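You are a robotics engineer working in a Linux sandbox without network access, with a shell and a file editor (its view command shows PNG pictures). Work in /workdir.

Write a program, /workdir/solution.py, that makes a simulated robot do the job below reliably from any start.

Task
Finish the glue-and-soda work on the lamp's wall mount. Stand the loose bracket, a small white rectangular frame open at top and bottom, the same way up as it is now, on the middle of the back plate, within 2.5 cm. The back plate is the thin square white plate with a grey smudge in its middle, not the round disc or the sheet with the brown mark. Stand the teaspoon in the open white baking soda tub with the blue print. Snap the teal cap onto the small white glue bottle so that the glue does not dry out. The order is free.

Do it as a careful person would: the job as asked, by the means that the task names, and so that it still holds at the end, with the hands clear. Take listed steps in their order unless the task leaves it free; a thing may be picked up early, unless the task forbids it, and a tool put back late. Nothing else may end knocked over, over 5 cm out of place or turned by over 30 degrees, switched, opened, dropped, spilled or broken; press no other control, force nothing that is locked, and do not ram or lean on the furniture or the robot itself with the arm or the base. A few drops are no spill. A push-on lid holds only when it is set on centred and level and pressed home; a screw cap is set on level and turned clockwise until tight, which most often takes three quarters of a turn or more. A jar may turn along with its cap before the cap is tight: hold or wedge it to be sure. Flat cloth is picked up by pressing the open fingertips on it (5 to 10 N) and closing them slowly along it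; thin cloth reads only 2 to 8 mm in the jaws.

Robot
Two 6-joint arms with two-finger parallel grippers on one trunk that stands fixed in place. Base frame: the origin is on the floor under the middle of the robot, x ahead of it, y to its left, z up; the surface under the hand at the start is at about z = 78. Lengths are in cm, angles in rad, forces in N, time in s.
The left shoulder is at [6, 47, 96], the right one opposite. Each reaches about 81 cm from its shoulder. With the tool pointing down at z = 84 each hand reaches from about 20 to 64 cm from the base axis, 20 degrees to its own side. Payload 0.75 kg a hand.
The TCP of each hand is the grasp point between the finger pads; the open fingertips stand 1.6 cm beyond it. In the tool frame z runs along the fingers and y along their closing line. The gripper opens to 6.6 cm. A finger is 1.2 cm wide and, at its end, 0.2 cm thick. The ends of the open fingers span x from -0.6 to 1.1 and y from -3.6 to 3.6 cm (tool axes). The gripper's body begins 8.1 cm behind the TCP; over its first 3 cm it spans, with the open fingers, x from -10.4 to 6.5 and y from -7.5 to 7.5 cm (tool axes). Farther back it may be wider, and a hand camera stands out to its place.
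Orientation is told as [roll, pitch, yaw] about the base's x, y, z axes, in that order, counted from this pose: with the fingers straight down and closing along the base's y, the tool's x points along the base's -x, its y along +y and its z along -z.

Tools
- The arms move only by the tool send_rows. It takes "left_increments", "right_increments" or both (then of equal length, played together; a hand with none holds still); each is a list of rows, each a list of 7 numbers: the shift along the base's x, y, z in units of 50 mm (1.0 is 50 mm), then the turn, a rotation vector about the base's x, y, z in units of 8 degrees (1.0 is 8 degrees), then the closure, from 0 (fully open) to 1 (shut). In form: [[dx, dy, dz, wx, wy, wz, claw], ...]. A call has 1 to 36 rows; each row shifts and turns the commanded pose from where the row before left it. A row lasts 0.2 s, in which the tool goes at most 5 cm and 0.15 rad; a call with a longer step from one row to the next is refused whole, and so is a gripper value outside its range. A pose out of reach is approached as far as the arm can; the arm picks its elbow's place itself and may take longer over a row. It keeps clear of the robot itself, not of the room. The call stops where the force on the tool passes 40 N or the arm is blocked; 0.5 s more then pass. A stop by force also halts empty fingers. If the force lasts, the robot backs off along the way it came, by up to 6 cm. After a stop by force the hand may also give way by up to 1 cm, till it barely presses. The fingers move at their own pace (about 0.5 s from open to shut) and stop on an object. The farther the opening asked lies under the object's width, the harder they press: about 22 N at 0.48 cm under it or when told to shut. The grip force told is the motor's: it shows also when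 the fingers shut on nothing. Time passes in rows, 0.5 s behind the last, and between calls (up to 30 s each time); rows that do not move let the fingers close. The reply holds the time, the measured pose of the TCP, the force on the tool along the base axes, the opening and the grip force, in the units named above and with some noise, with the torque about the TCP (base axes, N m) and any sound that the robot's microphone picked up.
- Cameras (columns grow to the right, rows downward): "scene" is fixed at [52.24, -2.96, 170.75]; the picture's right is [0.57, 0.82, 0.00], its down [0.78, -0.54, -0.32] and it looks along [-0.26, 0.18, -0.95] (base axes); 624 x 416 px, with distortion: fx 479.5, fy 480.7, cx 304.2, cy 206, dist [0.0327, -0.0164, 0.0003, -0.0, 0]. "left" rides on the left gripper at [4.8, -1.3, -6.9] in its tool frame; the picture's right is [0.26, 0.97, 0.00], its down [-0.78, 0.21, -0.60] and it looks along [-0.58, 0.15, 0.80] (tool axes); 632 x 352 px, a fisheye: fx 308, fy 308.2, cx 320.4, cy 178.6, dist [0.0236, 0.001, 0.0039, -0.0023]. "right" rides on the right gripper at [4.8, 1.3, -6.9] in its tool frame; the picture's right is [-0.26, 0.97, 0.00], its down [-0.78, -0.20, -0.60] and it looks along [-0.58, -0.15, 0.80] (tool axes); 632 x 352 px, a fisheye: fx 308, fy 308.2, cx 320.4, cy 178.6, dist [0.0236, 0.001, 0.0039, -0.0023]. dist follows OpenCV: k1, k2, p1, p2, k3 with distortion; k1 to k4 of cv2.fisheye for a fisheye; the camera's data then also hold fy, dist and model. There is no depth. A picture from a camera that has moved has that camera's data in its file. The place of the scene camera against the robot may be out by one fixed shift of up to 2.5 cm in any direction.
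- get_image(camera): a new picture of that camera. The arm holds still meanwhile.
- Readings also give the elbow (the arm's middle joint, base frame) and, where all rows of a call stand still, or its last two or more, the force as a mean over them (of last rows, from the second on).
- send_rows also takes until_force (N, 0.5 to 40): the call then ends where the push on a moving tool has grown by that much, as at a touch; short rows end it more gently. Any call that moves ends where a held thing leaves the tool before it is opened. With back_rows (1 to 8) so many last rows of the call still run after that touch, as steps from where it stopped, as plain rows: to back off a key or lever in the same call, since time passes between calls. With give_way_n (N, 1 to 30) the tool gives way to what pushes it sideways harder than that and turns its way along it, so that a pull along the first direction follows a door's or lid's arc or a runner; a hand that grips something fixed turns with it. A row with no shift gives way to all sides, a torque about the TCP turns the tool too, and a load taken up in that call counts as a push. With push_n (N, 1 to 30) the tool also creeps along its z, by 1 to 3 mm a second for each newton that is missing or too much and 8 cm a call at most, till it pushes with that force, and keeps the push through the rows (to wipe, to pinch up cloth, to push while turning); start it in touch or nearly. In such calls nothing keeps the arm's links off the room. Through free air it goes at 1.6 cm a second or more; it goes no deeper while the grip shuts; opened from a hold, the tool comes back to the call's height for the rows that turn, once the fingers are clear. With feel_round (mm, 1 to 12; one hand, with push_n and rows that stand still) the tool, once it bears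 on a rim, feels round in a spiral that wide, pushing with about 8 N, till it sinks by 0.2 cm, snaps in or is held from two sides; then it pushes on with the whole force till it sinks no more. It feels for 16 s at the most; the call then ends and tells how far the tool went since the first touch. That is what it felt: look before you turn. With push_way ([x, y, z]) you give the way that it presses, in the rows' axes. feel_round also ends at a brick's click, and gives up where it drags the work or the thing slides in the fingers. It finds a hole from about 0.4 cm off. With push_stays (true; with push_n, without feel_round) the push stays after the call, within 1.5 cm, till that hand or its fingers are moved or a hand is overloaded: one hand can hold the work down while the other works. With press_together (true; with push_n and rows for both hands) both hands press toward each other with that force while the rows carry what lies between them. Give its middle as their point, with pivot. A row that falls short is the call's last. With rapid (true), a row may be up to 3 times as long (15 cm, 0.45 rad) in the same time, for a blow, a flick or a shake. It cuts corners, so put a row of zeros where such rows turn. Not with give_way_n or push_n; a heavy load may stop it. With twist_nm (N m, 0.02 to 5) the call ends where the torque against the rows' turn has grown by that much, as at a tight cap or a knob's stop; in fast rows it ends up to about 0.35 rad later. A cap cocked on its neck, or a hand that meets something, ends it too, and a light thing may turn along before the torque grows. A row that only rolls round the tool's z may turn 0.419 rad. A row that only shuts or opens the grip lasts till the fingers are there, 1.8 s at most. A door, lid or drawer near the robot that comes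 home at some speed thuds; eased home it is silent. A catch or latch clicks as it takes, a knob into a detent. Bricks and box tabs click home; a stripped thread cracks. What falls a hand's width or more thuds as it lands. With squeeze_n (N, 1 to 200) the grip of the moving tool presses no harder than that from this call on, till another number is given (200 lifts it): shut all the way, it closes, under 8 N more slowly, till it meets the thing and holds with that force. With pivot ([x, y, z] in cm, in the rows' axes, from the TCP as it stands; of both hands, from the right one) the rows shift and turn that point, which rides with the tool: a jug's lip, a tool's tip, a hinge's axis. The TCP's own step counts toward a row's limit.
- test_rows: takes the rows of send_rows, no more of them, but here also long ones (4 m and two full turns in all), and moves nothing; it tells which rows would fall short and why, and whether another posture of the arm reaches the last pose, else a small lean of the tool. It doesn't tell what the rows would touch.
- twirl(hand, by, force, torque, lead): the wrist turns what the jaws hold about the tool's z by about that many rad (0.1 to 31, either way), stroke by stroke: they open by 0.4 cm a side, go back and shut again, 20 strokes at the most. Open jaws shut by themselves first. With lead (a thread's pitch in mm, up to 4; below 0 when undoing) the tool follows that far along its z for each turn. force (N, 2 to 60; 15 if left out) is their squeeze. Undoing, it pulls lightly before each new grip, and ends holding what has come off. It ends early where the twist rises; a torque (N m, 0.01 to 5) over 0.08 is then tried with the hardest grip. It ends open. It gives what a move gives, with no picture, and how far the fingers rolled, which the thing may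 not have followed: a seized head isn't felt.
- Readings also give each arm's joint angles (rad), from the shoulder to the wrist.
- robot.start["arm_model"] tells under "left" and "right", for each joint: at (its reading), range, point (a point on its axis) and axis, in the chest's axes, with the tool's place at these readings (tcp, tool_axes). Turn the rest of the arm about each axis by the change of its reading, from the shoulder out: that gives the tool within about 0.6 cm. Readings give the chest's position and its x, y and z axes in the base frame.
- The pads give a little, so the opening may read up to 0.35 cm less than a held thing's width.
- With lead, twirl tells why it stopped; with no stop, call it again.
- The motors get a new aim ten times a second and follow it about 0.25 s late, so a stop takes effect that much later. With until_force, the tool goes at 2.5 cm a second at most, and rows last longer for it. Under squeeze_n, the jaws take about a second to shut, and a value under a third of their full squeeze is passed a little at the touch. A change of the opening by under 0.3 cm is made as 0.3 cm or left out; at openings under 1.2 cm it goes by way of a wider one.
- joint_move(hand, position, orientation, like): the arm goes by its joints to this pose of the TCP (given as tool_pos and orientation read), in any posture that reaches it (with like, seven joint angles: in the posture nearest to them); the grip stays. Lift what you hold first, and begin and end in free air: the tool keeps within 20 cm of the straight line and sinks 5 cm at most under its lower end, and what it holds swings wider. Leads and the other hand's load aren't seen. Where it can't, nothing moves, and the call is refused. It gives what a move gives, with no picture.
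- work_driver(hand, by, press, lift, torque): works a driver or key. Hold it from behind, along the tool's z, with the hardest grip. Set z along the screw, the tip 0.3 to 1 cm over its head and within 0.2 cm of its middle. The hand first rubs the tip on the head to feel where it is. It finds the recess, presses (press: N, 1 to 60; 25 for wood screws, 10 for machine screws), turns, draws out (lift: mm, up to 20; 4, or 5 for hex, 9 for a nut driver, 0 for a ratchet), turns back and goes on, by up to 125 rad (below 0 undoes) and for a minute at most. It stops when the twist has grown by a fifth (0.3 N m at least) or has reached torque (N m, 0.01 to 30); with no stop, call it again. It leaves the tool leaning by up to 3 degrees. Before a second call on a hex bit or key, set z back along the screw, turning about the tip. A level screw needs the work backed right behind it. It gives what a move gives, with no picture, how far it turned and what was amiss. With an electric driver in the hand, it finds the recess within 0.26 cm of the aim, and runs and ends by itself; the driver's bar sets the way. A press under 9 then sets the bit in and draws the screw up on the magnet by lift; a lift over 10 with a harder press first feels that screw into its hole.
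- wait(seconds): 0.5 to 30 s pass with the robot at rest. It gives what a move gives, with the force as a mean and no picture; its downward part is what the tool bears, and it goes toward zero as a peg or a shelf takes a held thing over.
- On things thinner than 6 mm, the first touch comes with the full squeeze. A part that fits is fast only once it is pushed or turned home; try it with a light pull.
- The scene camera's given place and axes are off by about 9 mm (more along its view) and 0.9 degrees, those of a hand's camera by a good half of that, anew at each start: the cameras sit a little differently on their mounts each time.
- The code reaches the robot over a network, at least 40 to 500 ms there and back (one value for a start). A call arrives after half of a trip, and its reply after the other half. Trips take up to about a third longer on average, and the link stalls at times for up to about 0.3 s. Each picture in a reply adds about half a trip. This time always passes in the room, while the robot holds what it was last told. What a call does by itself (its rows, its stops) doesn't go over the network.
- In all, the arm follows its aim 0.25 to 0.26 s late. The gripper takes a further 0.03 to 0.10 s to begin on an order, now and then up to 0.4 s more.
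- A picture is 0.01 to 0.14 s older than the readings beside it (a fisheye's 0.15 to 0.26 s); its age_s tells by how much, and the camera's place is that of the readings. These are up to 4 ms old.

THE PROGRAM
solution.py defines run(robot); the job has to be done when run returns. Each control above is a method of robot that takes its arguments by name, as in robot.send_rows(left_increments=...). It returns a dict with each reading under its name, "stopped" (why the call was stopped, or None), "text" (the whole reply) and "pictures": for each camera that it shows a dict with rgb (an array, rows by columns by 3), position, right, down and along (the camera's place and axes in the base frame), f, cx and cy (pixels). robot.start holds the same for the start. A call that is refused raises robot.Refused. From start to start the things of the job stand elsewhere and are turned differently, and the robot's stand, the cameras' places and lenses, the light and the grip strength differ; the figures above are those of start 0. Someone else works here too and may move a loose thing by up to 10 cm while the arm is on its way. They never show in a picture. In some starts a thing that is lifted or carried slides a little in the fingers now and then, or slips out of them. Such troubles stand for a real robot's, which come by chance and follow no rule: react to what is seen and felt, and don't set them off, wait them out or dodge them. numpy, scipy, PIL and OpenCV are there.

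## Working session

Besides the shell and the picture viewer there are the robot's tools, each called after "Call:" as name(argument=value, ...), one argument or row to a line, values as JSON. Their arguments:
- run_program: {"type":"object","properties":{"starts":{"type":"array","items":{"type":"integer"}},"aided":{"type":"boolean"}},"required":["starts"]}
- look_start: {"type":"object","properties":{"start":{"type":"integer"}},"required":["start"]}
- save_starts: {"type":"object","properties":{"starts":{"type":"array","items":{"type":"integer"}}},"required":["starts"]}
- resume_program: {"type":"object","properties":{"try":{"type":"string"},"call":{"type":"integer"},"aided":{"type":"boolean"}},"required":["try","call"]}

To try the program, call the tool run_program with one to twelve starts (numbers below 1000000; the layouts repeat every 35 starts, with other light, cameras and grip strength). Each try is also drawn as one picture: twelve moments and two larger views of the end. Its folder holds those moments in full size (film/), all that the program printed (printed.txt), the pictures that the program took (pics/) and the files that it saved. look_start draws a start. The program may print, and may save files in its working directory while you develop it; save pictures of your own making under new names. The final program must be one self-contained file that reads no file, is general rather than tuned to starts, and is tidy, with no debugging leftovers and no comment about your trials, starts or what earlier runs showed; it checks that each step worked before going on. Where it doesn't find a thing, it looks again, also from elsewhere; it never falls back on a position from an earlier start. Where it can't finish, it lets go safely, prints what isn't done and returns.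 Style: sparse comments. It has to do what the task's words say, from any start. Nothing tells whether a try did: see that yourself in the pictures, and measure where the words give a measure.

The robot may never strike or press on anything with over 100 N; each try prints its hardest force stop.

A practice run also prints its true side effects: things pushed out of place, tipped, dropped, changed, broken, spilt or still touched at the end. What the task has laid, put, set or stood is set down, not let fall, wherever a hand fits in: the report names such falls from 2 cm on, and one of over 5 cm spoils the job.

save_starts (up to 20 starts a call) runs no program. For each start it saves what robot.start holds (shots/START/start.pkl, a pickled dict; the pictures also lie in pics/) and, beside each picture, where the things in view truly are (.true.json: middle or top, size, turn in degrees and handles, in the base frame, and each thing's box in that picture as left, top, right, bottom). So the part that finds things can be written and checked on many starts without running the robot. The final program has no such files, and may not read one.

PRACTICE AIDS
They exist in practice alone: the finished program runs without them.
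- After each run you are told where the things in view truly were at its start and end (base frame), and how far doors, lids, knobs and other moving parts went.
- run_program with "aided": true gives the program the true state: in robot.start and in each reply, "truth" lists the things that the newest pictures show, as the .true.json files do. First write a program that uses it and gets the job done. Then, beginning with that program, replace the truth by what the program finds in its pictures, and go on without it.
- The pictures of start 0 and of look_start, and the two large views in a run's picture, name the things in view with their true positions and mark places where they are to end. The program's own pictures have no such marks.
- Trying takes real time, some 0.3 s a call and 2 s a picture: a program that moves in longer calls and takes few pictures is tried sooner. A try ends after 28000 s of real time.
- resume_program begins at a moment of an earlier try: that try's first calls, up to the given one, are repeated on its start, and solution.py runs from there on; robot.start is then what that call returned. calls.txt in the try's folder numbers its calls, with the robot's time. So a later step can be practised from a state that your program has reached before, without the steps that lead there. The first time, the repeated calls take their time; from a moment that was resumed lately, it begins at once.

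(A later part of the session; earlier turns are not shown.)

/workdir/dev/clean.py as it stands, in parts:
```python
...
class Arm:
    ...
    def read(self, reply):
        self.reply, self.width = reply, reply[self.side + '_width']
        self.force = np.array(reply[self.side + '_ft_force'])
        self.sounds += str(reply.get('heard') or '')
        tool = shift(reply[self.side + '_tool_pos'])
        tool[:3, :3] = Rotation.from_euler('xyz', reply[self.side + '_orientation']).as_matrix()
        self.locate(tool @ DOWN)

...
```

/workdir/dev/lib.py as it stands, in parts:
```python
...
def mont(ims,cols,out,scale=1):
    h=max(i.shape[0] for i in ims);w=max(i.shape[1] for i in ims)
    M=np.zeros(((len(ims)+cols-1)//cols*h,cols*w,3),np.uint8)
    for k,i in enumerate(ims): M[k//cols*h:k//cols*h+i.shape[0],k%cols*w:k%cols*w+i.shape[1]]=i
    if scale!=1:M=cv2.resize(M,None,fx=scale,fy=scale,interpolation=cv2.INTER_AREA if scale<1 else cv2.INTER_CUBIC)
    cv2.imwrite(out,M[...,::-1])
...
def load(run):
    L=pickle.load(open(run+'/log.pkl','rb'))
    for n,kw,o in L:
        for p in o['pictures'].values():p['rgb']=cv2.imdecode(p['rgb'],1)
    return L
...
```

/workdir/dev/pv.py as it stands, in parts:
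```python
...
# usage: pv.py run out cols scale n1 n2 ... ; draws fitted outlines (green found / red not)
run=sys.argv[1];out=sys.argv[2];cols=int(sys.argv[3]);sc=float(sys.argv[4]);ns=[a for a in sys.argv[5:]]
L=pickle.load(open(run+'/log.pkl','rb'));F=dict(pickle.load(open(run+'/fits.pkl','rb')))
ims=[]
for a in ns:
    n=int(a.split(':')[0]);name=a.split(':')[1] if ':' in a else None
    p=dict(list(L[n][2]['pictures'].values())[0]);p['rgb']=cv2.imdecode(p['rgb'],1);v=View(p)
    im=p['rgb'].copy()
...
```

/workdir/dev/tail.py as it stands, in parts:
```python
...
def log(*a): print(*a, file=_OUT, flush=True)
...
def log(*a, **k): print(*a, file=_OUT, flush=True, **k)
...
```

```bash
cd /workdir && for a in "1 66" "2 42" "2 49" "2 158" "5 32"; do set -- $a; grep -E "^#($(($2-1))|$2) LOOK" runs/008_start$1/out.txt | cut -c1-200; python3 dev/pv.py runs/008_start$1 /tmp/p_$1_$2.png 1 1 $2; done; python3 dev/pv.py runs/008_start0 /tmp/p_0_141.png 1 1 141; python3 - <<'E'
exec(open('/workdir/dev/lib.py').read())
mont([cv2.imread(f'/tmp/p_{k}.png')[...,::-1] for k in('1_66','2_42','2_49','2_158','5_32','0_141')],2,'pics/a.png')
E
```

```text
#66 LOOK right  +tub 0.65/0.4/0 +spo 0.62/0.8/0 -bot -0.00/1.0/1 +cap 0.83/1.0/0
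#41 LOOK left  ?pla 0.35/0.3/0 +braH 0.53/0.7/1 +bot 0.60/0.6/0 ?cap 0.34/0.3/1
#42 LOOK scene  +tub 0.78/1.0/0 +spo 0.62/1.0/0 +bot 0.59/1.0/0 +cap 0.76/1.0/0
#48 LOOK left  -braH 0.10/0.7/2 +bot 0.44/0.4/1 +cap 0.60/0.4/1
#49 LOOK scene  +tub 0.78/1.0/0 +spo 0.61/1.0/0 +bot 0.58/1.0/0 +cap 0.75/1.0/0
#158 LOOK right  -tub 0.25/0.9/1 -spo 0.13/0.9/3 +bot 0.77/0.7/1 +cap 0.89/1.0/0
#31 LOOK left  ?pla 0.43/0.3/1 +braH 0.38/0.7/0
#32 LOOK scene  +tub 0.79/1.0/0 +spo 0.65/1.0/0 +bot 0.52/1.0/0 +cap 0.75/1.0/0
```

View /workdir/pics/a.png

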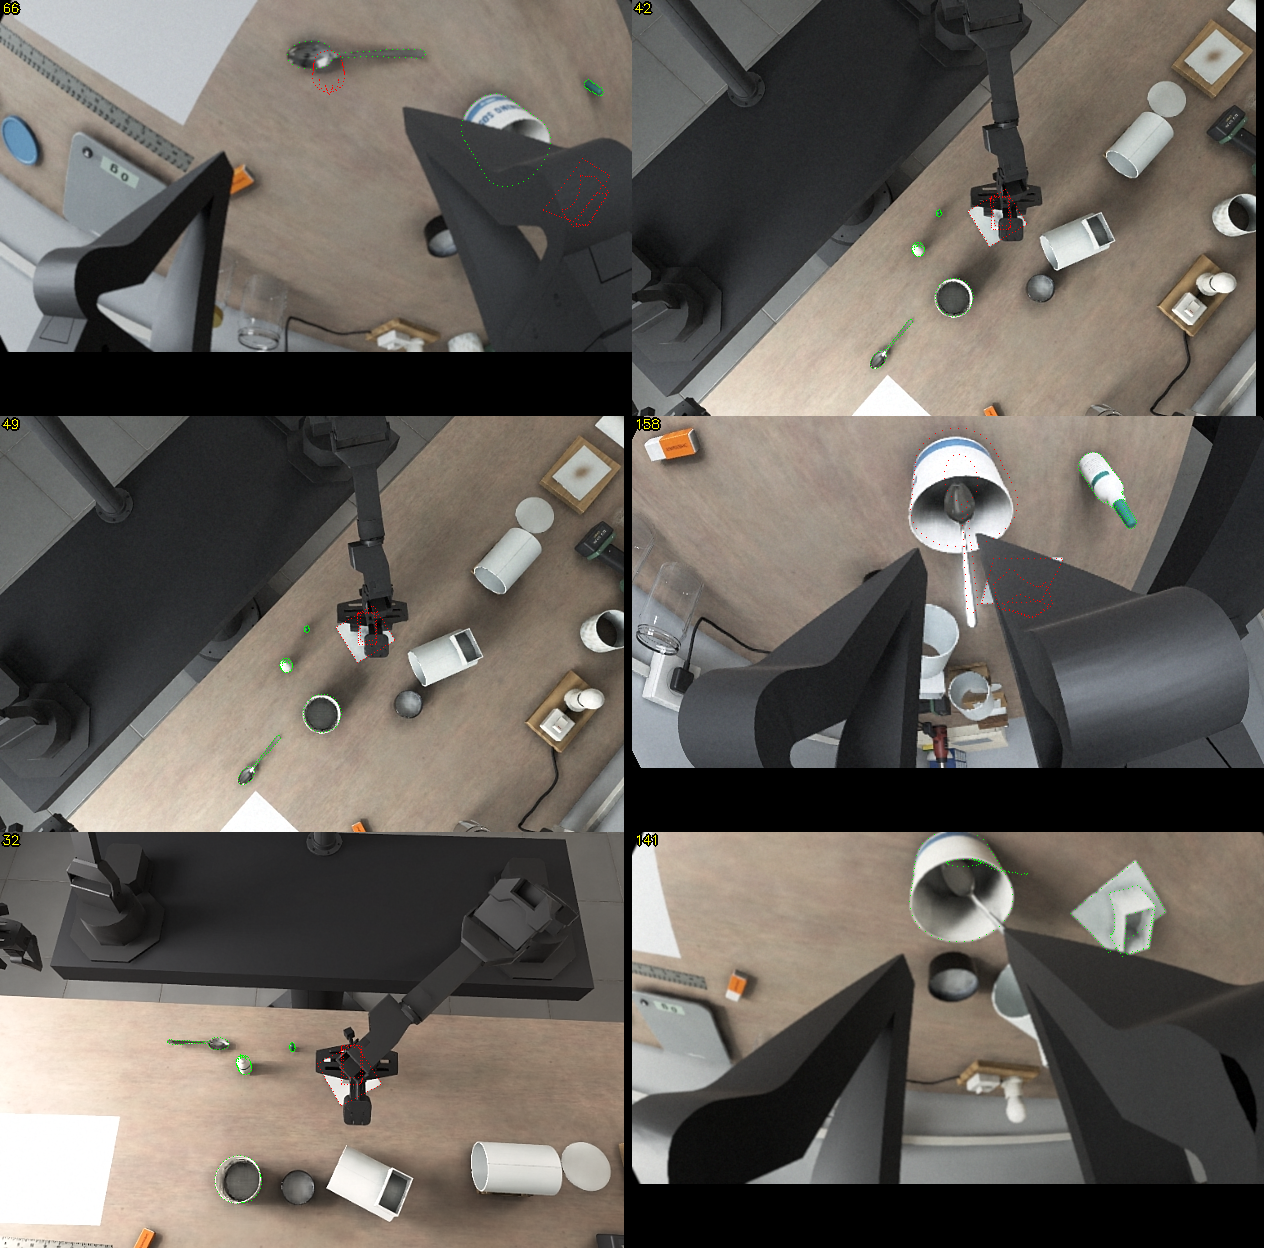

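```bash
cd /workdir && grep -n "HUNT" runs/008_start1/out.txt | cut -c1-150; sed -n '/PLAN spoon/,/^#158/p' runs/008_start2/out.txt | sed -n '1p;/^#13[3-9]/,$p' | cut -c1-170; sed -n '/^#128/,/^#138/p' runs/008_start4/out.txt | cut -c1-260;  python3 dev/pv.py runs/008_start2 pics/a.png 3 0.8 140 142 143 145 146 148 149 151 152 2>&1 | tail -1
```

```text
4:HUNT plate [41.21 15.43 78.  ] [42.0, 17.4, 78.1]
5:HUNT tub [46.71 -8.23 78.  ] [47.2, -6.6, 81.5]
6:HUNT bracket [26.8  11.97 78.  ] [27.4, 14.0, 80.0]
7:HUNT spoon [ 51.71 -25.31  78.  ] [51.9, -24.3, 78.7]
8:HUNT bottle [ 54.52 -26.77  78.  ] [34.2, -24.5, 82.3]
9:HUNT cap [32.5  -1.75 78.  ] None
32:HUNT bracket [30.56 21.44 78.  ] [30.2, 21.7, 80.0]
87:HUNT bottle [ 34.78 -24.45  78.  ] [34.2, -24.5, 82.3]
PLAN spoon right hold 1 [ 0.68  0.9   1.21  0.    1.03 -0.94] tool z [ 0.  0. -1.] x [ 0.05 -1.    0.  ]
#133 r n=2 [ 44.78 -15.37  81.1 ] w 1.79 F [-4.2 -3.9  4. ]   err [-0.03  0.11  0.  ] 0.3
#134 LOOK right  +spo 0.45/0.4/1
#135 r n=1 [ 44.71 -15.36  80.29] w 1.79 F [1.4 2.1 5.2]   err [-0.08  0.12  0.09] 0.4
#136 r n=1 [ 44.89 -15.52  79.7 ] w 1.79 F [3.  3.4 5.8]   err [ 0.1  -0.03  0.11] 0.2
#137 r n=0 [ 44.88 -15.57  79.63] w 0.7 F [2.5 3.4 7.8]   
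#138 r n=5 [ 44.78 -15.75  82.04] w 0.7 F [-1.9 -1.3 -9.8]   err [-0.1  -0.21 -0.59] 1.1
#139 LOOK right  ?spoH 0.00/0.2/1
      held spoon est [ 45.02 -19.72  81.15] tilt 1.1 true [45.7, -19.8, 81.2] 2 | relerr [ 0.02 -0.07  0.02] true [ -3.4 -17.2  -0.3] tgt tilt 0
#140 l n=15 [ 34.2   14.21 102.51] w 3.24 F [0.5 1.5 6.3]   err [-0.2   0.35 -0.82] 1.1
#141 r n=13 [49.17  2.72 96.26] w 0.7 F [4.3 1.3 4.8]   err [0.05 0.8  0.32] 1.4
#142 LOOK right  ?spoH -0.02/0.2/2
      held spoon est [48.99  1.05 92.47] tilt 52.5 true [49.6, 1.0, 92.5] 53 | relerr [ 0.09 -0.11  0.04] true [ 0.5  3.6 11. ] tgt tilt 0
#143 LOOK left  +tub 0.55/1.0/1 +spoH 0.36/0.8/1 +cap 0.53/0.4/1
      held spoon est [48.99  1.09 92.35] tilt 54.3 true [49.6, 1.0, 92.5] 53 | relerr [ 0.08 -0.06 -0.08] true [ 0.5  3.6 11. ] tgt tilt 0
#144 r n=2 [49.16  1.37 94.45] w 0.7 F [-16.5 -11.4   0.5]   err [ 0.04 -0.48 -0.45] 0.5
#145 LOOK right  +bra 0.58/0.7/3 ?spoH 0.09/0.2/1
      held spoon est [48.71 -0.22 90.76] tilt 51.5 true [49.5, -0.5, 90.8] 50 | relerr [-0.08  0.14  0.03] true [0.4 2.1 9.3] tgt tilt 0
#146 LOOK left  +tub 0.57/1.0/0 -spoH 0.29/0.8/1 +cap 0.59/0.4/0
      held spoon est [48.71 -0.22 90.76] tilt 51.5 true [49.5, -0.5, 90.8] 50 | relerr [-0.08  0.15  0.03] true [0.4 2.1 9.3] tgt tilt 0
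#147 r n=3 [49.11  1.91 92.21] w 0.7 F [3.9 1.  6.1]   err [-0.02  0.05  0.32] 0.2
#148 LOOK right  ?pla 0.37/0.3/1 +bra 0.55/0.9/0 ?spoH 0.10/0.2/1
      held spoon est [48.8   0.18 88.41] tilt 51.9 true [49.6, -0.1, 88.5] 50 | relerr [-0.08  0.15 -0.02] true [0.5 2.5 7. ] tgt tilt 0
#149 LOOK left  +tub 0.60/1.0/0 -spoH 0.18/0.8/0 +cap 0.63/0.5/0
      held spoon est [48.81  0.19 88.42] tilt 51.8 true [49.6, -0.1, 88.4] 50 | relerr [-0.08  0.15  0.09] true [0.5 2.5 6.9] tgt tilt 0
#150 r n=3 [49.03  1.69 90.08] w 0.7 F [3.5 2.6 5.1]   err [-0.11 -0.16  0.2 ] 0.3
#151 LOOK right  +pla 0.68/0.4/0 ?tub -0.01/0.3/1 +bra 0.52/1.0/1 ?spoH 0.10/0.2/1
      held spoon est [48.78 -0.02 86.32] tilt 52.1 true [49.6, 0.0, 86.4] 52 | relerr [-0.11 -0.15 -0.01] true [0.5 2.6 4.9] tgt tilt 0
      SLIDE spoon
#152 LOOK left  +tub 0.61/1.0/0 +spoH 0.33/0.7/7 +cap 0.66/0.5/0
      held spoon est [48.46 -1.96 87.15] tilt 31.7 true [49.6, -0.1, 86.4] 52 | relerr [-0.42 -1.99  0.82] true [0.5 2.5 4.9] tgt tilt 0
AIM spoon [ 0.65  1.03  1.14  1.74  0.73 -2.11] tool z [ 0.14  0.93 -0.33] x [-0.05 -0.33 -0.94]
#153 r n=8 [49.16  2.68 88.55] w 0.7 F [1.8 3.7 6.3]   err [-0.1   0.18  0.42] 0.9
#154 r n=0 [49.22  2.44 87.99] w 1.79 F [-2.7 -1.3  4.1]   
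#155 r n=8 [49.02  0.05 93.96] w 1.79 F [16.5 13.8 -7.3]   err [ 0.19  0.22 -0.51] 0.5
#156 l n=14 [ 30.05  51.59 105.88] w 3.24 F [ 1.9 -1.2 -9.3]   err [ 0.05 -0.31  1.03] 0.9
#157 r n=10 [ 48.64 -11.38  98.44] w 1.79 F [-2.3 -1.8 -9.3]   err [ 0.03 -0.21  0.33] 1.0
#158 LOOK right  -tub 0.25/0.9/1 -spo 0.13/0.9/3 +bot 0.77/0.7/1 +cap 0.89/1.0/0
PLAN spoon left hold 0 [ 0.02  1.21  0.59 -0.    1.33  1.67] tool z [ 0.  0. -1.] x [0.08 1.   0.  ]
#295 l n=19 [44.87  6.15 96.89] w 3.24 F [-16.5  16.3  -4.6]   err [-0.06  0.01 -1.23] 1.4
#296 LOOK left  +tub 0.50/0.9/0
#297 l n=0 [44.95  6.06 97.08] w 2.85 F [-13.1  12.7  -3.9]   
#298 l n=21 [63.66 48.45 88.57] w 2.85 F [-13.4  -0.6   1.4]   err [-0.14  0.17  0.06] 1.8
#299 LOOK left  -spo -0.12/0.6/23

SETBACK #299 the spoon is not where it was expected
#300 l n=2 [63.74 48.46 90.25] w 2.85 F [-35.4  -1.6  -3.6]   err [ 0.04 -0.01 -0.24] 0.2
#301 l n=16 [ 30.27  51.83 106.39] w 2.85 F [13.3  1.6  7.7]   err [ 0.27 -0.17  1.39] 2.3
#302 LOOK scene  +pla 0.86/1.0/0 +tub 0.76/1.0/0 +bra 0.39/1.0/0 +bot 0.77/0.5/1 +cap 0.72/1.0/0
HUNT spoon False [49.9, 2.1, 84.8]
#303 l n=9 [ 53.96  46.55 101.7 ] w 2.85 F [-18.7   1.3  -5. ]   err [-0.14  0.06 -1.02] 1.0
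#304 LOOK left 
HUNT spoon False [49.9, 2.1, 84.8]
#305 l n=4 [ 52.12  37.27 103.99] w 2.85 F [-22.4   5.9 -10.2]   err [ 0.1   0.2  -0.01] 0.4
#306 LOOK left  +tub 0.43/0.3/4
HUNT spoon False [49.9, 2.1, 84.8]
#307 l n=4 [ 42.76  35.93 104.88] w 2.85 F [20.  -4.7  4.1]   err [ 0.23 -0.16  0.33] 0.5
#308 LOOK left  +pla 0.83/0.8/1 +tub 0.55/0.9/0 +bra 0.47/1.0/0 +bot 0.50/0.6/0
HUNT spoon False [49.9, 2.1, 84.8]
#309 l n=6 [ 48.52  22.67 102.22] w 2.85 F [-16.1  10.5  -5.7]   err [-0.23 -0.05 -0.53] 0.3
#310 LOOK left  ?pla 0.35/0.3/0 +tub 0.47/1.0/0
HUNT spoon False [49.9, 2.1, 84.8]
#311 l n=4 [ 39.06  21.05 104.41] w 2.85 F [ 16.3 -12.6   5.5]   err [ 0.06 -0.07  0.41] 0.3
#312 LOOK left  +pla 0.86/0.9/0 -tub 0.25/0.3/1 +bra 0.44/1.0/0 +bot 0.43/0.7/0 +cap 0.78/1.0/1
HUNT spoon False [49.9, 2.1, 84.8]
#313 l n=7 [ 28.53  36.38 105.33] w 2.85 F [12.3 -6.7  4.6]   err [-0.03  0.16  0.75] 1.0
#314 LOOK left  +bot 0.34/0.4/0
HUNT spoon False [49.9, 2.1, 84.8]
#315 l n=6 [ 25.72  22.02 103.54] w 2.85 F [-7.5 10.5 -5.6]   err [-0.11  0.02 -0.47] 1.2
#316 LOOK left  +pla 0.85/0.7/0 +tub 0.50/0.5/0 -bra 0.18/0.4/0
HUNT spoon False [49.9, 2.1, 84.8]
#317 l n=9 [47.07  9.47 99.93] w 2.85 F [-16.2  14.3  -5.2]   err [ 0.18  0.13 -0.78] 0.7
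#318 LOOK left  +tub 0.45/0.9/1
HUNT spoon False [49.9, 2.1, 84.8]
#319 l n=4 [ 37.     7.11 102.71] w 2.85 F [ 13.6 -15.5   3.2]   err [-0.1  -0.36  0.02] 0.5
#320 LOOK left  +pla 0.52/0.3/1 +tub 0.66/0.9/0 +bra 0.44/0.5/0 +bot 0.52/0.6/0 +cap 0.77/1.0/0
HUNT spoon False [49.9, 2.1, 84.8]
#321 l n=4 [ 26.68   4.73 104.05] w 2.85 F [ -9.1  19.3 -10.4]   err [-0.07  0.17  0.04] 0.4
#322 LOOK left  +pla 0.86/0.7/0 ?tub 0.36/0.3/0 +bra 0.49/1.0/0 +bot 0.54/0.7/0 +cap 0.78/1.0/0
HUNT spoon False [49.9, 2.1, 84.8]
#323 l n=18 [ 30.21  51.9  106.32] w 2.85 F [12.8  2.1  6.8]   err [ 0.16 -0.09  1.31] 1.5
#324 r n=13 [ 48.8  -22.85 102.1 ] w 1.79 F [-16.1  -9.4  -5.8]   err [ 0.09 -0.14 -0.62] 0.8
#325 LOOK right  +pla 0.82/0.5/0 +tub 0.85/1.0/0 +bra 0.43/0.6/1
HUNT spoon False [49.9, 2.1, 84.8]
#326 r n=4 [ 39.09 -21.11 104.29] w 1.79 F [15.3 12.5  3.8]   err [0.12 0.05 0.31] 0.4
#327 LOOK right  ?pla 0.34/0.3/2 +bot 0.81/0.7/1 +cap 0.87/1.0/1
HUNT spoon False [49.9, 2.1, 84.8]
#328 r n=5 [ 25.85 -21.99 104.46] w 1.79 F [10.2 11.7  6.2]   err [ 0.04 -0.02  0.43] 0.7
#329 LOOK right  +tub 0.78/0.5/0
HUNT spoon False [49.9, 2.1, 84.8]
#330 r n=10 [ 47.34 -37.9  102.35] w 1.79 F [-16.5  -1.9  -4.7]   err [-0.33  0.13 -0.36] 0.8
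#331 LOOK right  +tub 0.76/0.5/2
HUNT spoon False [49.9, 2.1, 84.8]
#332 r n=4 [ 38.31 -37.77 104.57] w 1.79 F [12.6  4.5  2. ]   err [ 0.2  -0.35  0.53] 0.9
#333 LOOK right  +tub 0.77/0.7/1 +bot 0.74/0.5/2
HUNT spoon False [49.9, 2.1, 84.8]
#334 r n=5 [ 24.31 -37.91 104.38] w 1.79 F [11.7  3.3  5.5]   err [-0.07  0.26  0.38] 0.9
#335 LOOK right 
HUNT spoon False [49.9, 2.1, 84.8]

SETBACK #335 the spoon was not found
#336 r n=6 [ 29.94 -52.2  104.6 ] w 1.79 F [-9.9  4.4 -5.6]   err [-0.06 -0.21 -0.4 ] 1.2
#337 LOOK scene  +pla 0.86/1.0/0 +tub 0.77/1.0/0 +bra 0.39/1.0/0 +bot 0.78/0.5/1 +cap 0.72/1.0/0
HUNT spoon False [49.9, 2.1, 84.8]
#338 l n=9 [ 53.93  46.53 101.55] w 2.85 F [-18.3   1.7  -5. ]   err [-0.21  0.04 -1.17] 1.3
#339 LOOK left 
HUNT spoon False [49.9, 2.1, 84.8]
#340 l n=4 [ 52.11  37.04 104.1 ] w 2.85 F [-22.1   4.9 -10.7]   err [ 0.1  -0.03  0.1 ] 0.4
#341 LOOK left  +tub 0.51/0.4/3
HUNT spoon False [49.9, 2.1, 84.8]
#342 l n=4 [ 42.53  36.   104.97] w 2.85 F [20.1 -5.3  4.6]   err [ 0.   -0.09  0.44] 0.5
#343 LOOK left  +pla 0.83/0.8/1 +tub 0.55/0.8/0 +bra 0.47/1.0/0 +bot 0.50/0.6/0
HUNT spoon False [49.9, 2.1, 84.8]
#344 l n=6 [ 48.66  22.72 102.15] w 2.85 F [-13.1   7.4  -3.8]   err [-0.09 -0.   -0.59] 0.6
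#345 LOOK left  +tub 0.47/1.0/0
HUNT spoon False [49.9, 2.1, 84.8]
#346 l n=4 [ 39.27  21.21 104.33] w 2.85 F [ 15.9 -11.3   3.8]   err [0.27 0.08 0.34] 0.3
#347 LOOK left  +pla 0.86/0.9/0 -tub 0.24/0.3/2 +bra 0.44/1.0/0 +bot 0.47/0.7/0 +cap 0.77/1.0/1
HUNT spoon False [49.9, 2.1, 84.8]
#348 l n=7 [ 28.24  36.13 105.33] w 2.85 F [13.  -7.6  3.9]   err [-0.32 -0.09  0.76] 0.9
#349 LOOK left  +bot 0.31/0.4/0
HUNT spoon False [49.9, 2.1, 84.8]
#350 l n=6 [ 25.8   22.33 103.55] w 2.85 F [-6.8  9.8 -4.3]   err [-0.03  0.33 -0.45] 0.8
#351 LOOK left  +pla 0.85/0.7/0 +tub 0.49/0.5/1 -bra 0.25/0.5/0
HUNT spoon False [49.9, 2.1, 84.8]
#352 l n=9 [ 47.03   8.98 100.03] w 2.85 F [-13.7  11.3  -2.9]   err [ 0.16 -0.35 -0.67] 0.5
#353 LOOK left  +tub 0.49/0.8/0
HUNT spoon False [49.9, 2.1, 84.8]
#354 l n=4 [ 37.21   7.43 102.74] w 2.85 F [ 14.7 -20.3   4.6]   err [ 0.13 -0.07  0.04] 0.4
#355 LOOK left  +pla 0.51/0.3/1 +tub 0.66/0.8/0 +bra 0.44/0.4/0 +bot 0.51/0.7/0 +cap 0.77/1.0/0
HUNT spoon False [49.9, 2.1, 84.8]
#356 l n=4 [ 26.72   4.79 104.16] w 2.85 F [ -9.3  20.  -10.2]   err [-0.02  0.22  0.15] 0.5
#357 LOOK left  +pla 0.86/0.7/0 ?tub 0.29/0.3/0 +bra 0.50/1.0/0 +bot 0.56/0.7/0 +cap 0.78/1.0/0
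HUNT spoon False [49.9, 2.1, 84.8]
#358 l n=18 [ 29.78  52.02 105.96] w 2.85 F [13.2  1.3  7.9]   err [-0.26  0.06  0.94] 1.3
#359 r n=13 [ 48.79 -22.47 101.91] w 1.79 F [-11.1  -7.2  -1.8]   err [ 0.08  0.24 -0.81] 0.6
#360 LOOK right  +pla 0.84/0.5/0 +tub 0.84/1.0/0 +bra 0.46/0.6/1
HUNT spoon False [49.9, 2.1, 84.8]
#361 r n=4 [ 39.05 -21.22 104.51] w 1.79 F [15.8 12.   4.7]   err [ 0.08 -0.06  0.52] 0.7
#362 LOOK right  ?pla 0.34/0.3/3 +bot 0.81/0.7/0 +cap 0.87/1.0/1
HUNT spoon False [49.9, 2.1, 84.8]
#363 r n=5 [ 25.75 -21.76 104.61] w 1.79 F [ 9.9 11.3  6.3]   err [-0.06  0.22  0.59] 0.5
#364 LOOK right  +tub 0.79/0.6/0
HUNT spoon False [49.9, 2.1, 84.8]
#365 r n=10 [ 47.56 -38.29 102.13] w 1.79 F [-15.6  -2.6  -5.4]   err [-0.11 -0.27 -0.6 ] 1.2
#366 LOOK right  +tub 0.68/0.4/1
HUNT spoon False [49.9, 2.1, 84.8]
#367 r n=4 [ 38.09 -37.46 104.48] w 1.79 F [15.   3.8  3. ]   err [-0.02 -0.03  0.45] 1.3
#368 LOOK right  +tub 0.82/0.8/0 +bot 0.80/0.6/1
HUNT spoon False [49.9, 2.1, 84.8]
#369 r n=5 [ 24.43 -38.2  104.45] w 1.79 F [10.6  3.   4.4]   err [ 0.05 -0.02  0.46] 0.5
#370 LOOK right 
HUNT spoon False [49.9, 2.1, 84.8]

SETBACK #370 the spoon was not found
#371 r n=6 [ 29.93 -51.86 104.51] w 1.79 F [-10.8   3.8  -7. ]   err [-0.06  0.13 -0.49] 1.0
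#372 LOOK scene  +pla 0.86/1.0/0 +tub 0.77/1.0/0 +bra 0.39/1.0/0 +bot 0.78/0.5/1 +cap 0.71/1.0/0
HUNT spoon [59.56 34.27 78.  ] [49.9, 2.1, 84.8]
PLAN spoon left hold 0 [-0.27  1.07  0.89 -0.    1.19 -1.35] tool z [ 0.  0. -1.] x [-0.47 -0.89  0.  ]
#373 l n=18 [44.72  6.24 96.75] w 2.85 F [-14.1  15.   -3.4]   err [-0.25  0.11 -1.37] 1.4
#374 LOOK left  +tub 0.51/0.9/1
#375 l n=0 [44.7   6.18 96.91] w 2.85 F [-11.5  12.   -1.8]   
#376 l n=25 [58.79 32.66 88.95] w 2.85 F [ 5.1 -3.2  6.1]   err [0.14 0.07 0.45] 2.4
#377 LOOK left  -spo 0.14/0.8/5

SETBACK #377 the spoon is not where it was expected
#378 l n=3 [58.79 32.74 90.76] w 2.85 F [-16.3   3.1  -7.1]   err [-0.    0.07  0.24] 0.5
#379 l n=9 [40.98 17.56 95.67] w 2.85 F [ 17.  -14.2   2.8]   err [ 0.19 -0.27 -0.42] 1.0
#380 LOOK left  +pla 0.88/0.8/0 +tub 0.54/0.5/0 +bra 0.52/0.9/1
SEEK bracket True 0.44 [43.32 18.85 80.25] [44.0, 18.8, 80.2]
#381 l n=9 [29.58  3.06 99.97] w 2.85 F [-8.4 18.7 -6.7]   err [-0.09  0.15  0.09] 0.7
#382 LOOK left  +pla 0.85/0.7/1 +tub 0.70/1.0/0 +bra 0.61/1.0/1 +bot 0.63/0.7/0 +cap 0.79/1.0/0
SEEK cap True 0.79 [34.81  0.19 85.93] [35.4, 0.2, 86.0]
#383 l n=19 [ 30.13  51.8  106.16] w 2.85 F [13.   2.7  5.7]   err [ 0.1  -0.15  1.18] 2.0
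#384 LOOK scene  +pla 0.86/1.0/0 +tub 0.77/1.0/0 +bra 0.39/1.0/0 +bot 0.79/0.5/1 +cap 0.72/1.0/0
HUNT spoon False [49.9, 2.1, 84.8]
cpu 131 calls 384
#128 r n=1 [ 47.8  -16.2   80.06] w 2.76 F [-4.2 -3.7  4. ]   err [0.01 0.06 0.09] 0.6
#129 r n=1 [ 47.81 -16.48  79.62] w 2.76 F [-13.  -10.3   6.1]   err [-0.18  0.01  0.16] 0.1
#130 r n=0 [ 47.89 -16.61  79.63] w 0.63 F [-12.2 -11.4   7.2]   
#131 r n=5 [ 47.77 -16.71  81.88] w 0.63 F [-2.8 -2.6 -9.6]   err [-0.14 -0.13 -0.74] 1.1
#132 LOOK right  ?spoH 0.17/0.2/1
      held spoon est [ 49.88 -18.92  81.02] tilt 0.9 true [50.5, -18.8, 81.0] 18 | relerr [-0.31  0.27  0.08] true [  5.6 -28.4  -0.5] tgt tilt 0
#133 l n=11 [ 29.11  24.54 103.33] w 3.18 F [ 9.2 -7.6  5. ]   err [-0.12  0.3  -0.01] 0.3

SETBACK #134 the spoon slipped out of the fingers
#135 r n=0 [46.01 11.48 96.61] w 2.76 F [ 8.5 12.7  2. ]   
#136 l n=11 [ 29.96  51.85 104.58] w 3.18 F [-8.3 -3.2 -8. ]   err [-0.04 -0.15 -0.42] 1.0
#137 r n=26 [ 30.11 -52.2  106.45] w 2.76 F [11.5 -1.7  4.3]   err [ 0.11 -0.19  1.45] 0.9
#138 LOOK scene  +pla 0.82/0.9/0 +tub 0.75/1.0/0 +bra 0.43/1.0/0 +bot 0.78/0.5/0 +cap 0.70/1.0/0
IndexError: list index out of range
```

```bash
cd /workdir && python3 - <<'E'
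s=open('dev/pv.py').read()
s=s.replace("run=sys.argv[1];out","RUNS={}\nrun0=sys.argv[1];out").replace("L=pickle.load(open(run+'/log.pkl','rb'));F=dict(pickle.load(open(run+'/fits.pkl','rb')))\n","")
s=s.replace("    n=int(a.split(':')[0]);","    run=run0\n    if '/' in a:run=run0+a.split('/')[0];a=a.split('/')[1]\n    if run not in RUNS:RUNS={run:(pickle.load(open(run+'/log.pkl','rb')),dict(pickle.load(open(run+'/fits.pkl','rb'))))}\n    L,F=RUNS[run]\n    n=int(a.split(':')[0]);")
s=s.replace("    p=dict(list(","    while not L[n][2]['pictures']:n+=1\n    p=dict(list(")
open('dev/pv.py','w').write(s)
E
for s in 0 1 3 5; do grep -E "LOOK left.*spoH" runs/008_start$s/out.txt | grep -oE "^#[0-9]+|.spoH [^ ]+" | tr '\n' ' '; echo; done; grep -A1 -B2 "SLIDE" runs/008_start2/out.txt runs/008_start4/out.txt -h| grep -v spo| cut -c1-150; grep "held bracket" runs/008_start[24]/out.txt -h | cut -c20-150
```

```text
#126 +spoH 0.38/0.8/2 #129 +spoH 0.32/0.8/0 #132 -spoH 0.21/0.8/1 #135 -spoH 0.21/0.8/0 
#126 +spoH 0.46/0.7/2 #129 +spoH 0.37/0.7/1 #132 +spoH 0.40/0.7/1 #135 +spoH 0.35/0.7/0 
#133 -spoH 0.24/0.8/3 #136 -spoH 0.21/0.8/2 #139 -spoH 0.16/0.8/2 #142 -spoH 0.23/0.8/2 
#123 +spoH 0.47/0.7/1 #126 ?spoH 0.15/0.3/1 #129 ?spoH 0.01/0.2/1 #132 ?spoH -0.08/0.2/6 
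HUNT plate [43.11 18.73 78.  ] [44.0, 18.9, 78.1]
#54 l n=9 [43.01 18.88 85.04] w 3.94 F [-10.3   9.2   1.4]   err [-0.36  0.39 -0.61] 1.8
      SLIDE bracket
#55 LOOK left  +pla 0.44/0.3/0 +braH 0.30/0.7/6 +bot 0.45/0.4/1 +cap 0.63/0.4/0
--
--
      held bracket est [30.82  9.79 82.64] tilt 0.8 true [31.3, 10.3, 82.7] 1 | relerr [-0.13  0.24 -0.05] true [-12.5 -13.4   4.6] tgt tilt 0
#30 l n=12 [44.1  22.8  85.97] w 3.92 F [-0.3 -0.1  3.8]   err [ 0.35 -0.18  0.68] 1.0
      SLIDE bracket
#31 LOOK left  +pla 0.48/0.3/1 -tub 0.28/0.3/12 +braH 0.33/0.7/4
est [43.6  41.28 82.81] tilt 0.6 true [44.6, 41.4, 82.8] 0 | relerr [-0.06  0.01  0.01] true [ 0.6 22.5  4.7] tgt tilt 0
est [43.02 18.86 83.93] tilt 0.6 true [44.0, 18.9, 84.0] 1 | relerr [-0.05  0.09 -0.07] true [0.  0.  5.9] tgt tilt 0
est [43.02 18.86 83.93] tilt 0.6 true [44.0, 18.9, 84.0] 1 | relerr [-0.05  0.09 -0.07] true [0.  0.  5.9] tgt tilt 0
est [31.36 39.42 86.83] tilt 1.4 true [32.3, 39.5, 86.5] 3 | relerr [-0.02  0.05  0.33] true [-11.7  20.6   8.4] tgt tilt 0
est [42.73 18.92 83.27] tilt 1.3 true [43.6, 19.1, 82.5] 2 | relerr [ 0.01 -0.01  0.77] true [-0.4  0.2  4.4] tgt tilt 0
est [42.72 18.92 83.27] tilt 1.3 true [43.7, 19.0, 82.5] 2 | relerr [-0.09  0.09  0.77] true [-0.3  0.1  4.4] tgt tilt 0
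est [36.89 41.73 86.79] tilt 0.1 true [37.8, 41.8, 85.6] 5 | relerr [-0.03  0.1   1.19] true [-6.2 22.9  7.5] tgt tilt 0
est [42.83 19.09 82.38] tilt 2.2 true [43.7, 19.2, 82.4] 3 | relerr [ 0.    0.04 -0.02] true [-0.3  0.3  4.3] tgt tilt 0
est [43.1  18.54 82.12] tilt 0.9 true [44.0, 18.7, 82.1] 1 | relerr [-0.03 -0.01  0.02] true [ 0.  -0.2  4. ] tgt tilt 0
est [43.45 18.67 81.54] tilt 0.9 true [44.3, 18.8, 81.5] 2 | relerr [0.03 0.02 0.04] true [ 0.3 -0.1  3.4] tgt tilt 0
est [42.99 18.87 80.54] tilt 0.5 true [43.9, 19.0, 80.5] 0 | relerr [-0.04  0.03  0.04] true [-0.1  0.1  2.4] tgt tilt 0
est [30.82  9.79 82.64] tilt 0.8 true [31.3, 10.3, 82.7] 1 | relerr [-0.13  0.24 -0.05] true [-12.5 -13.4   4.6] tgt tilt 0
est [43.9  22.72 84.04] tilt 1.0 true [44.1, 23.4, 84.4] 1 | relerr [ 0.21  0.02 -0.36] true [ 0.3 -0.3  6.3] tgt tilt 0
est [43.12 22.99 82.03] tilt 0.2 true [43.3, 23.7, 82.4] 2 | relerr [ 0.23 -0.01 -0.37] true [-0.5  0.   4.3] tgt tilt 0
est [43.3  23.08 81.01] tilt 0.4 true [43.5, 23.8, 81.4] 2 | relerr [ 0.22 -0.02 -0.38] true [-0.3  0.1  3.3] tgt tilt 0
est [43.44 22.88 80.7 ] tilt 0.3 true [43.6, 23.6, 81.0] 2 | relerr [ 0.26 -0.03 -0.29] true [-0.2 -0.1  2.9] tgt tilt 0
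```

```bash
cd /workdir && python3 dev/pv.py runs/008_start pics/a.png 3 0.8 0/126 0/135 1/126 2/143 2/152 3/133 3/142 5/123 5/129
```

```text
(no output)
```

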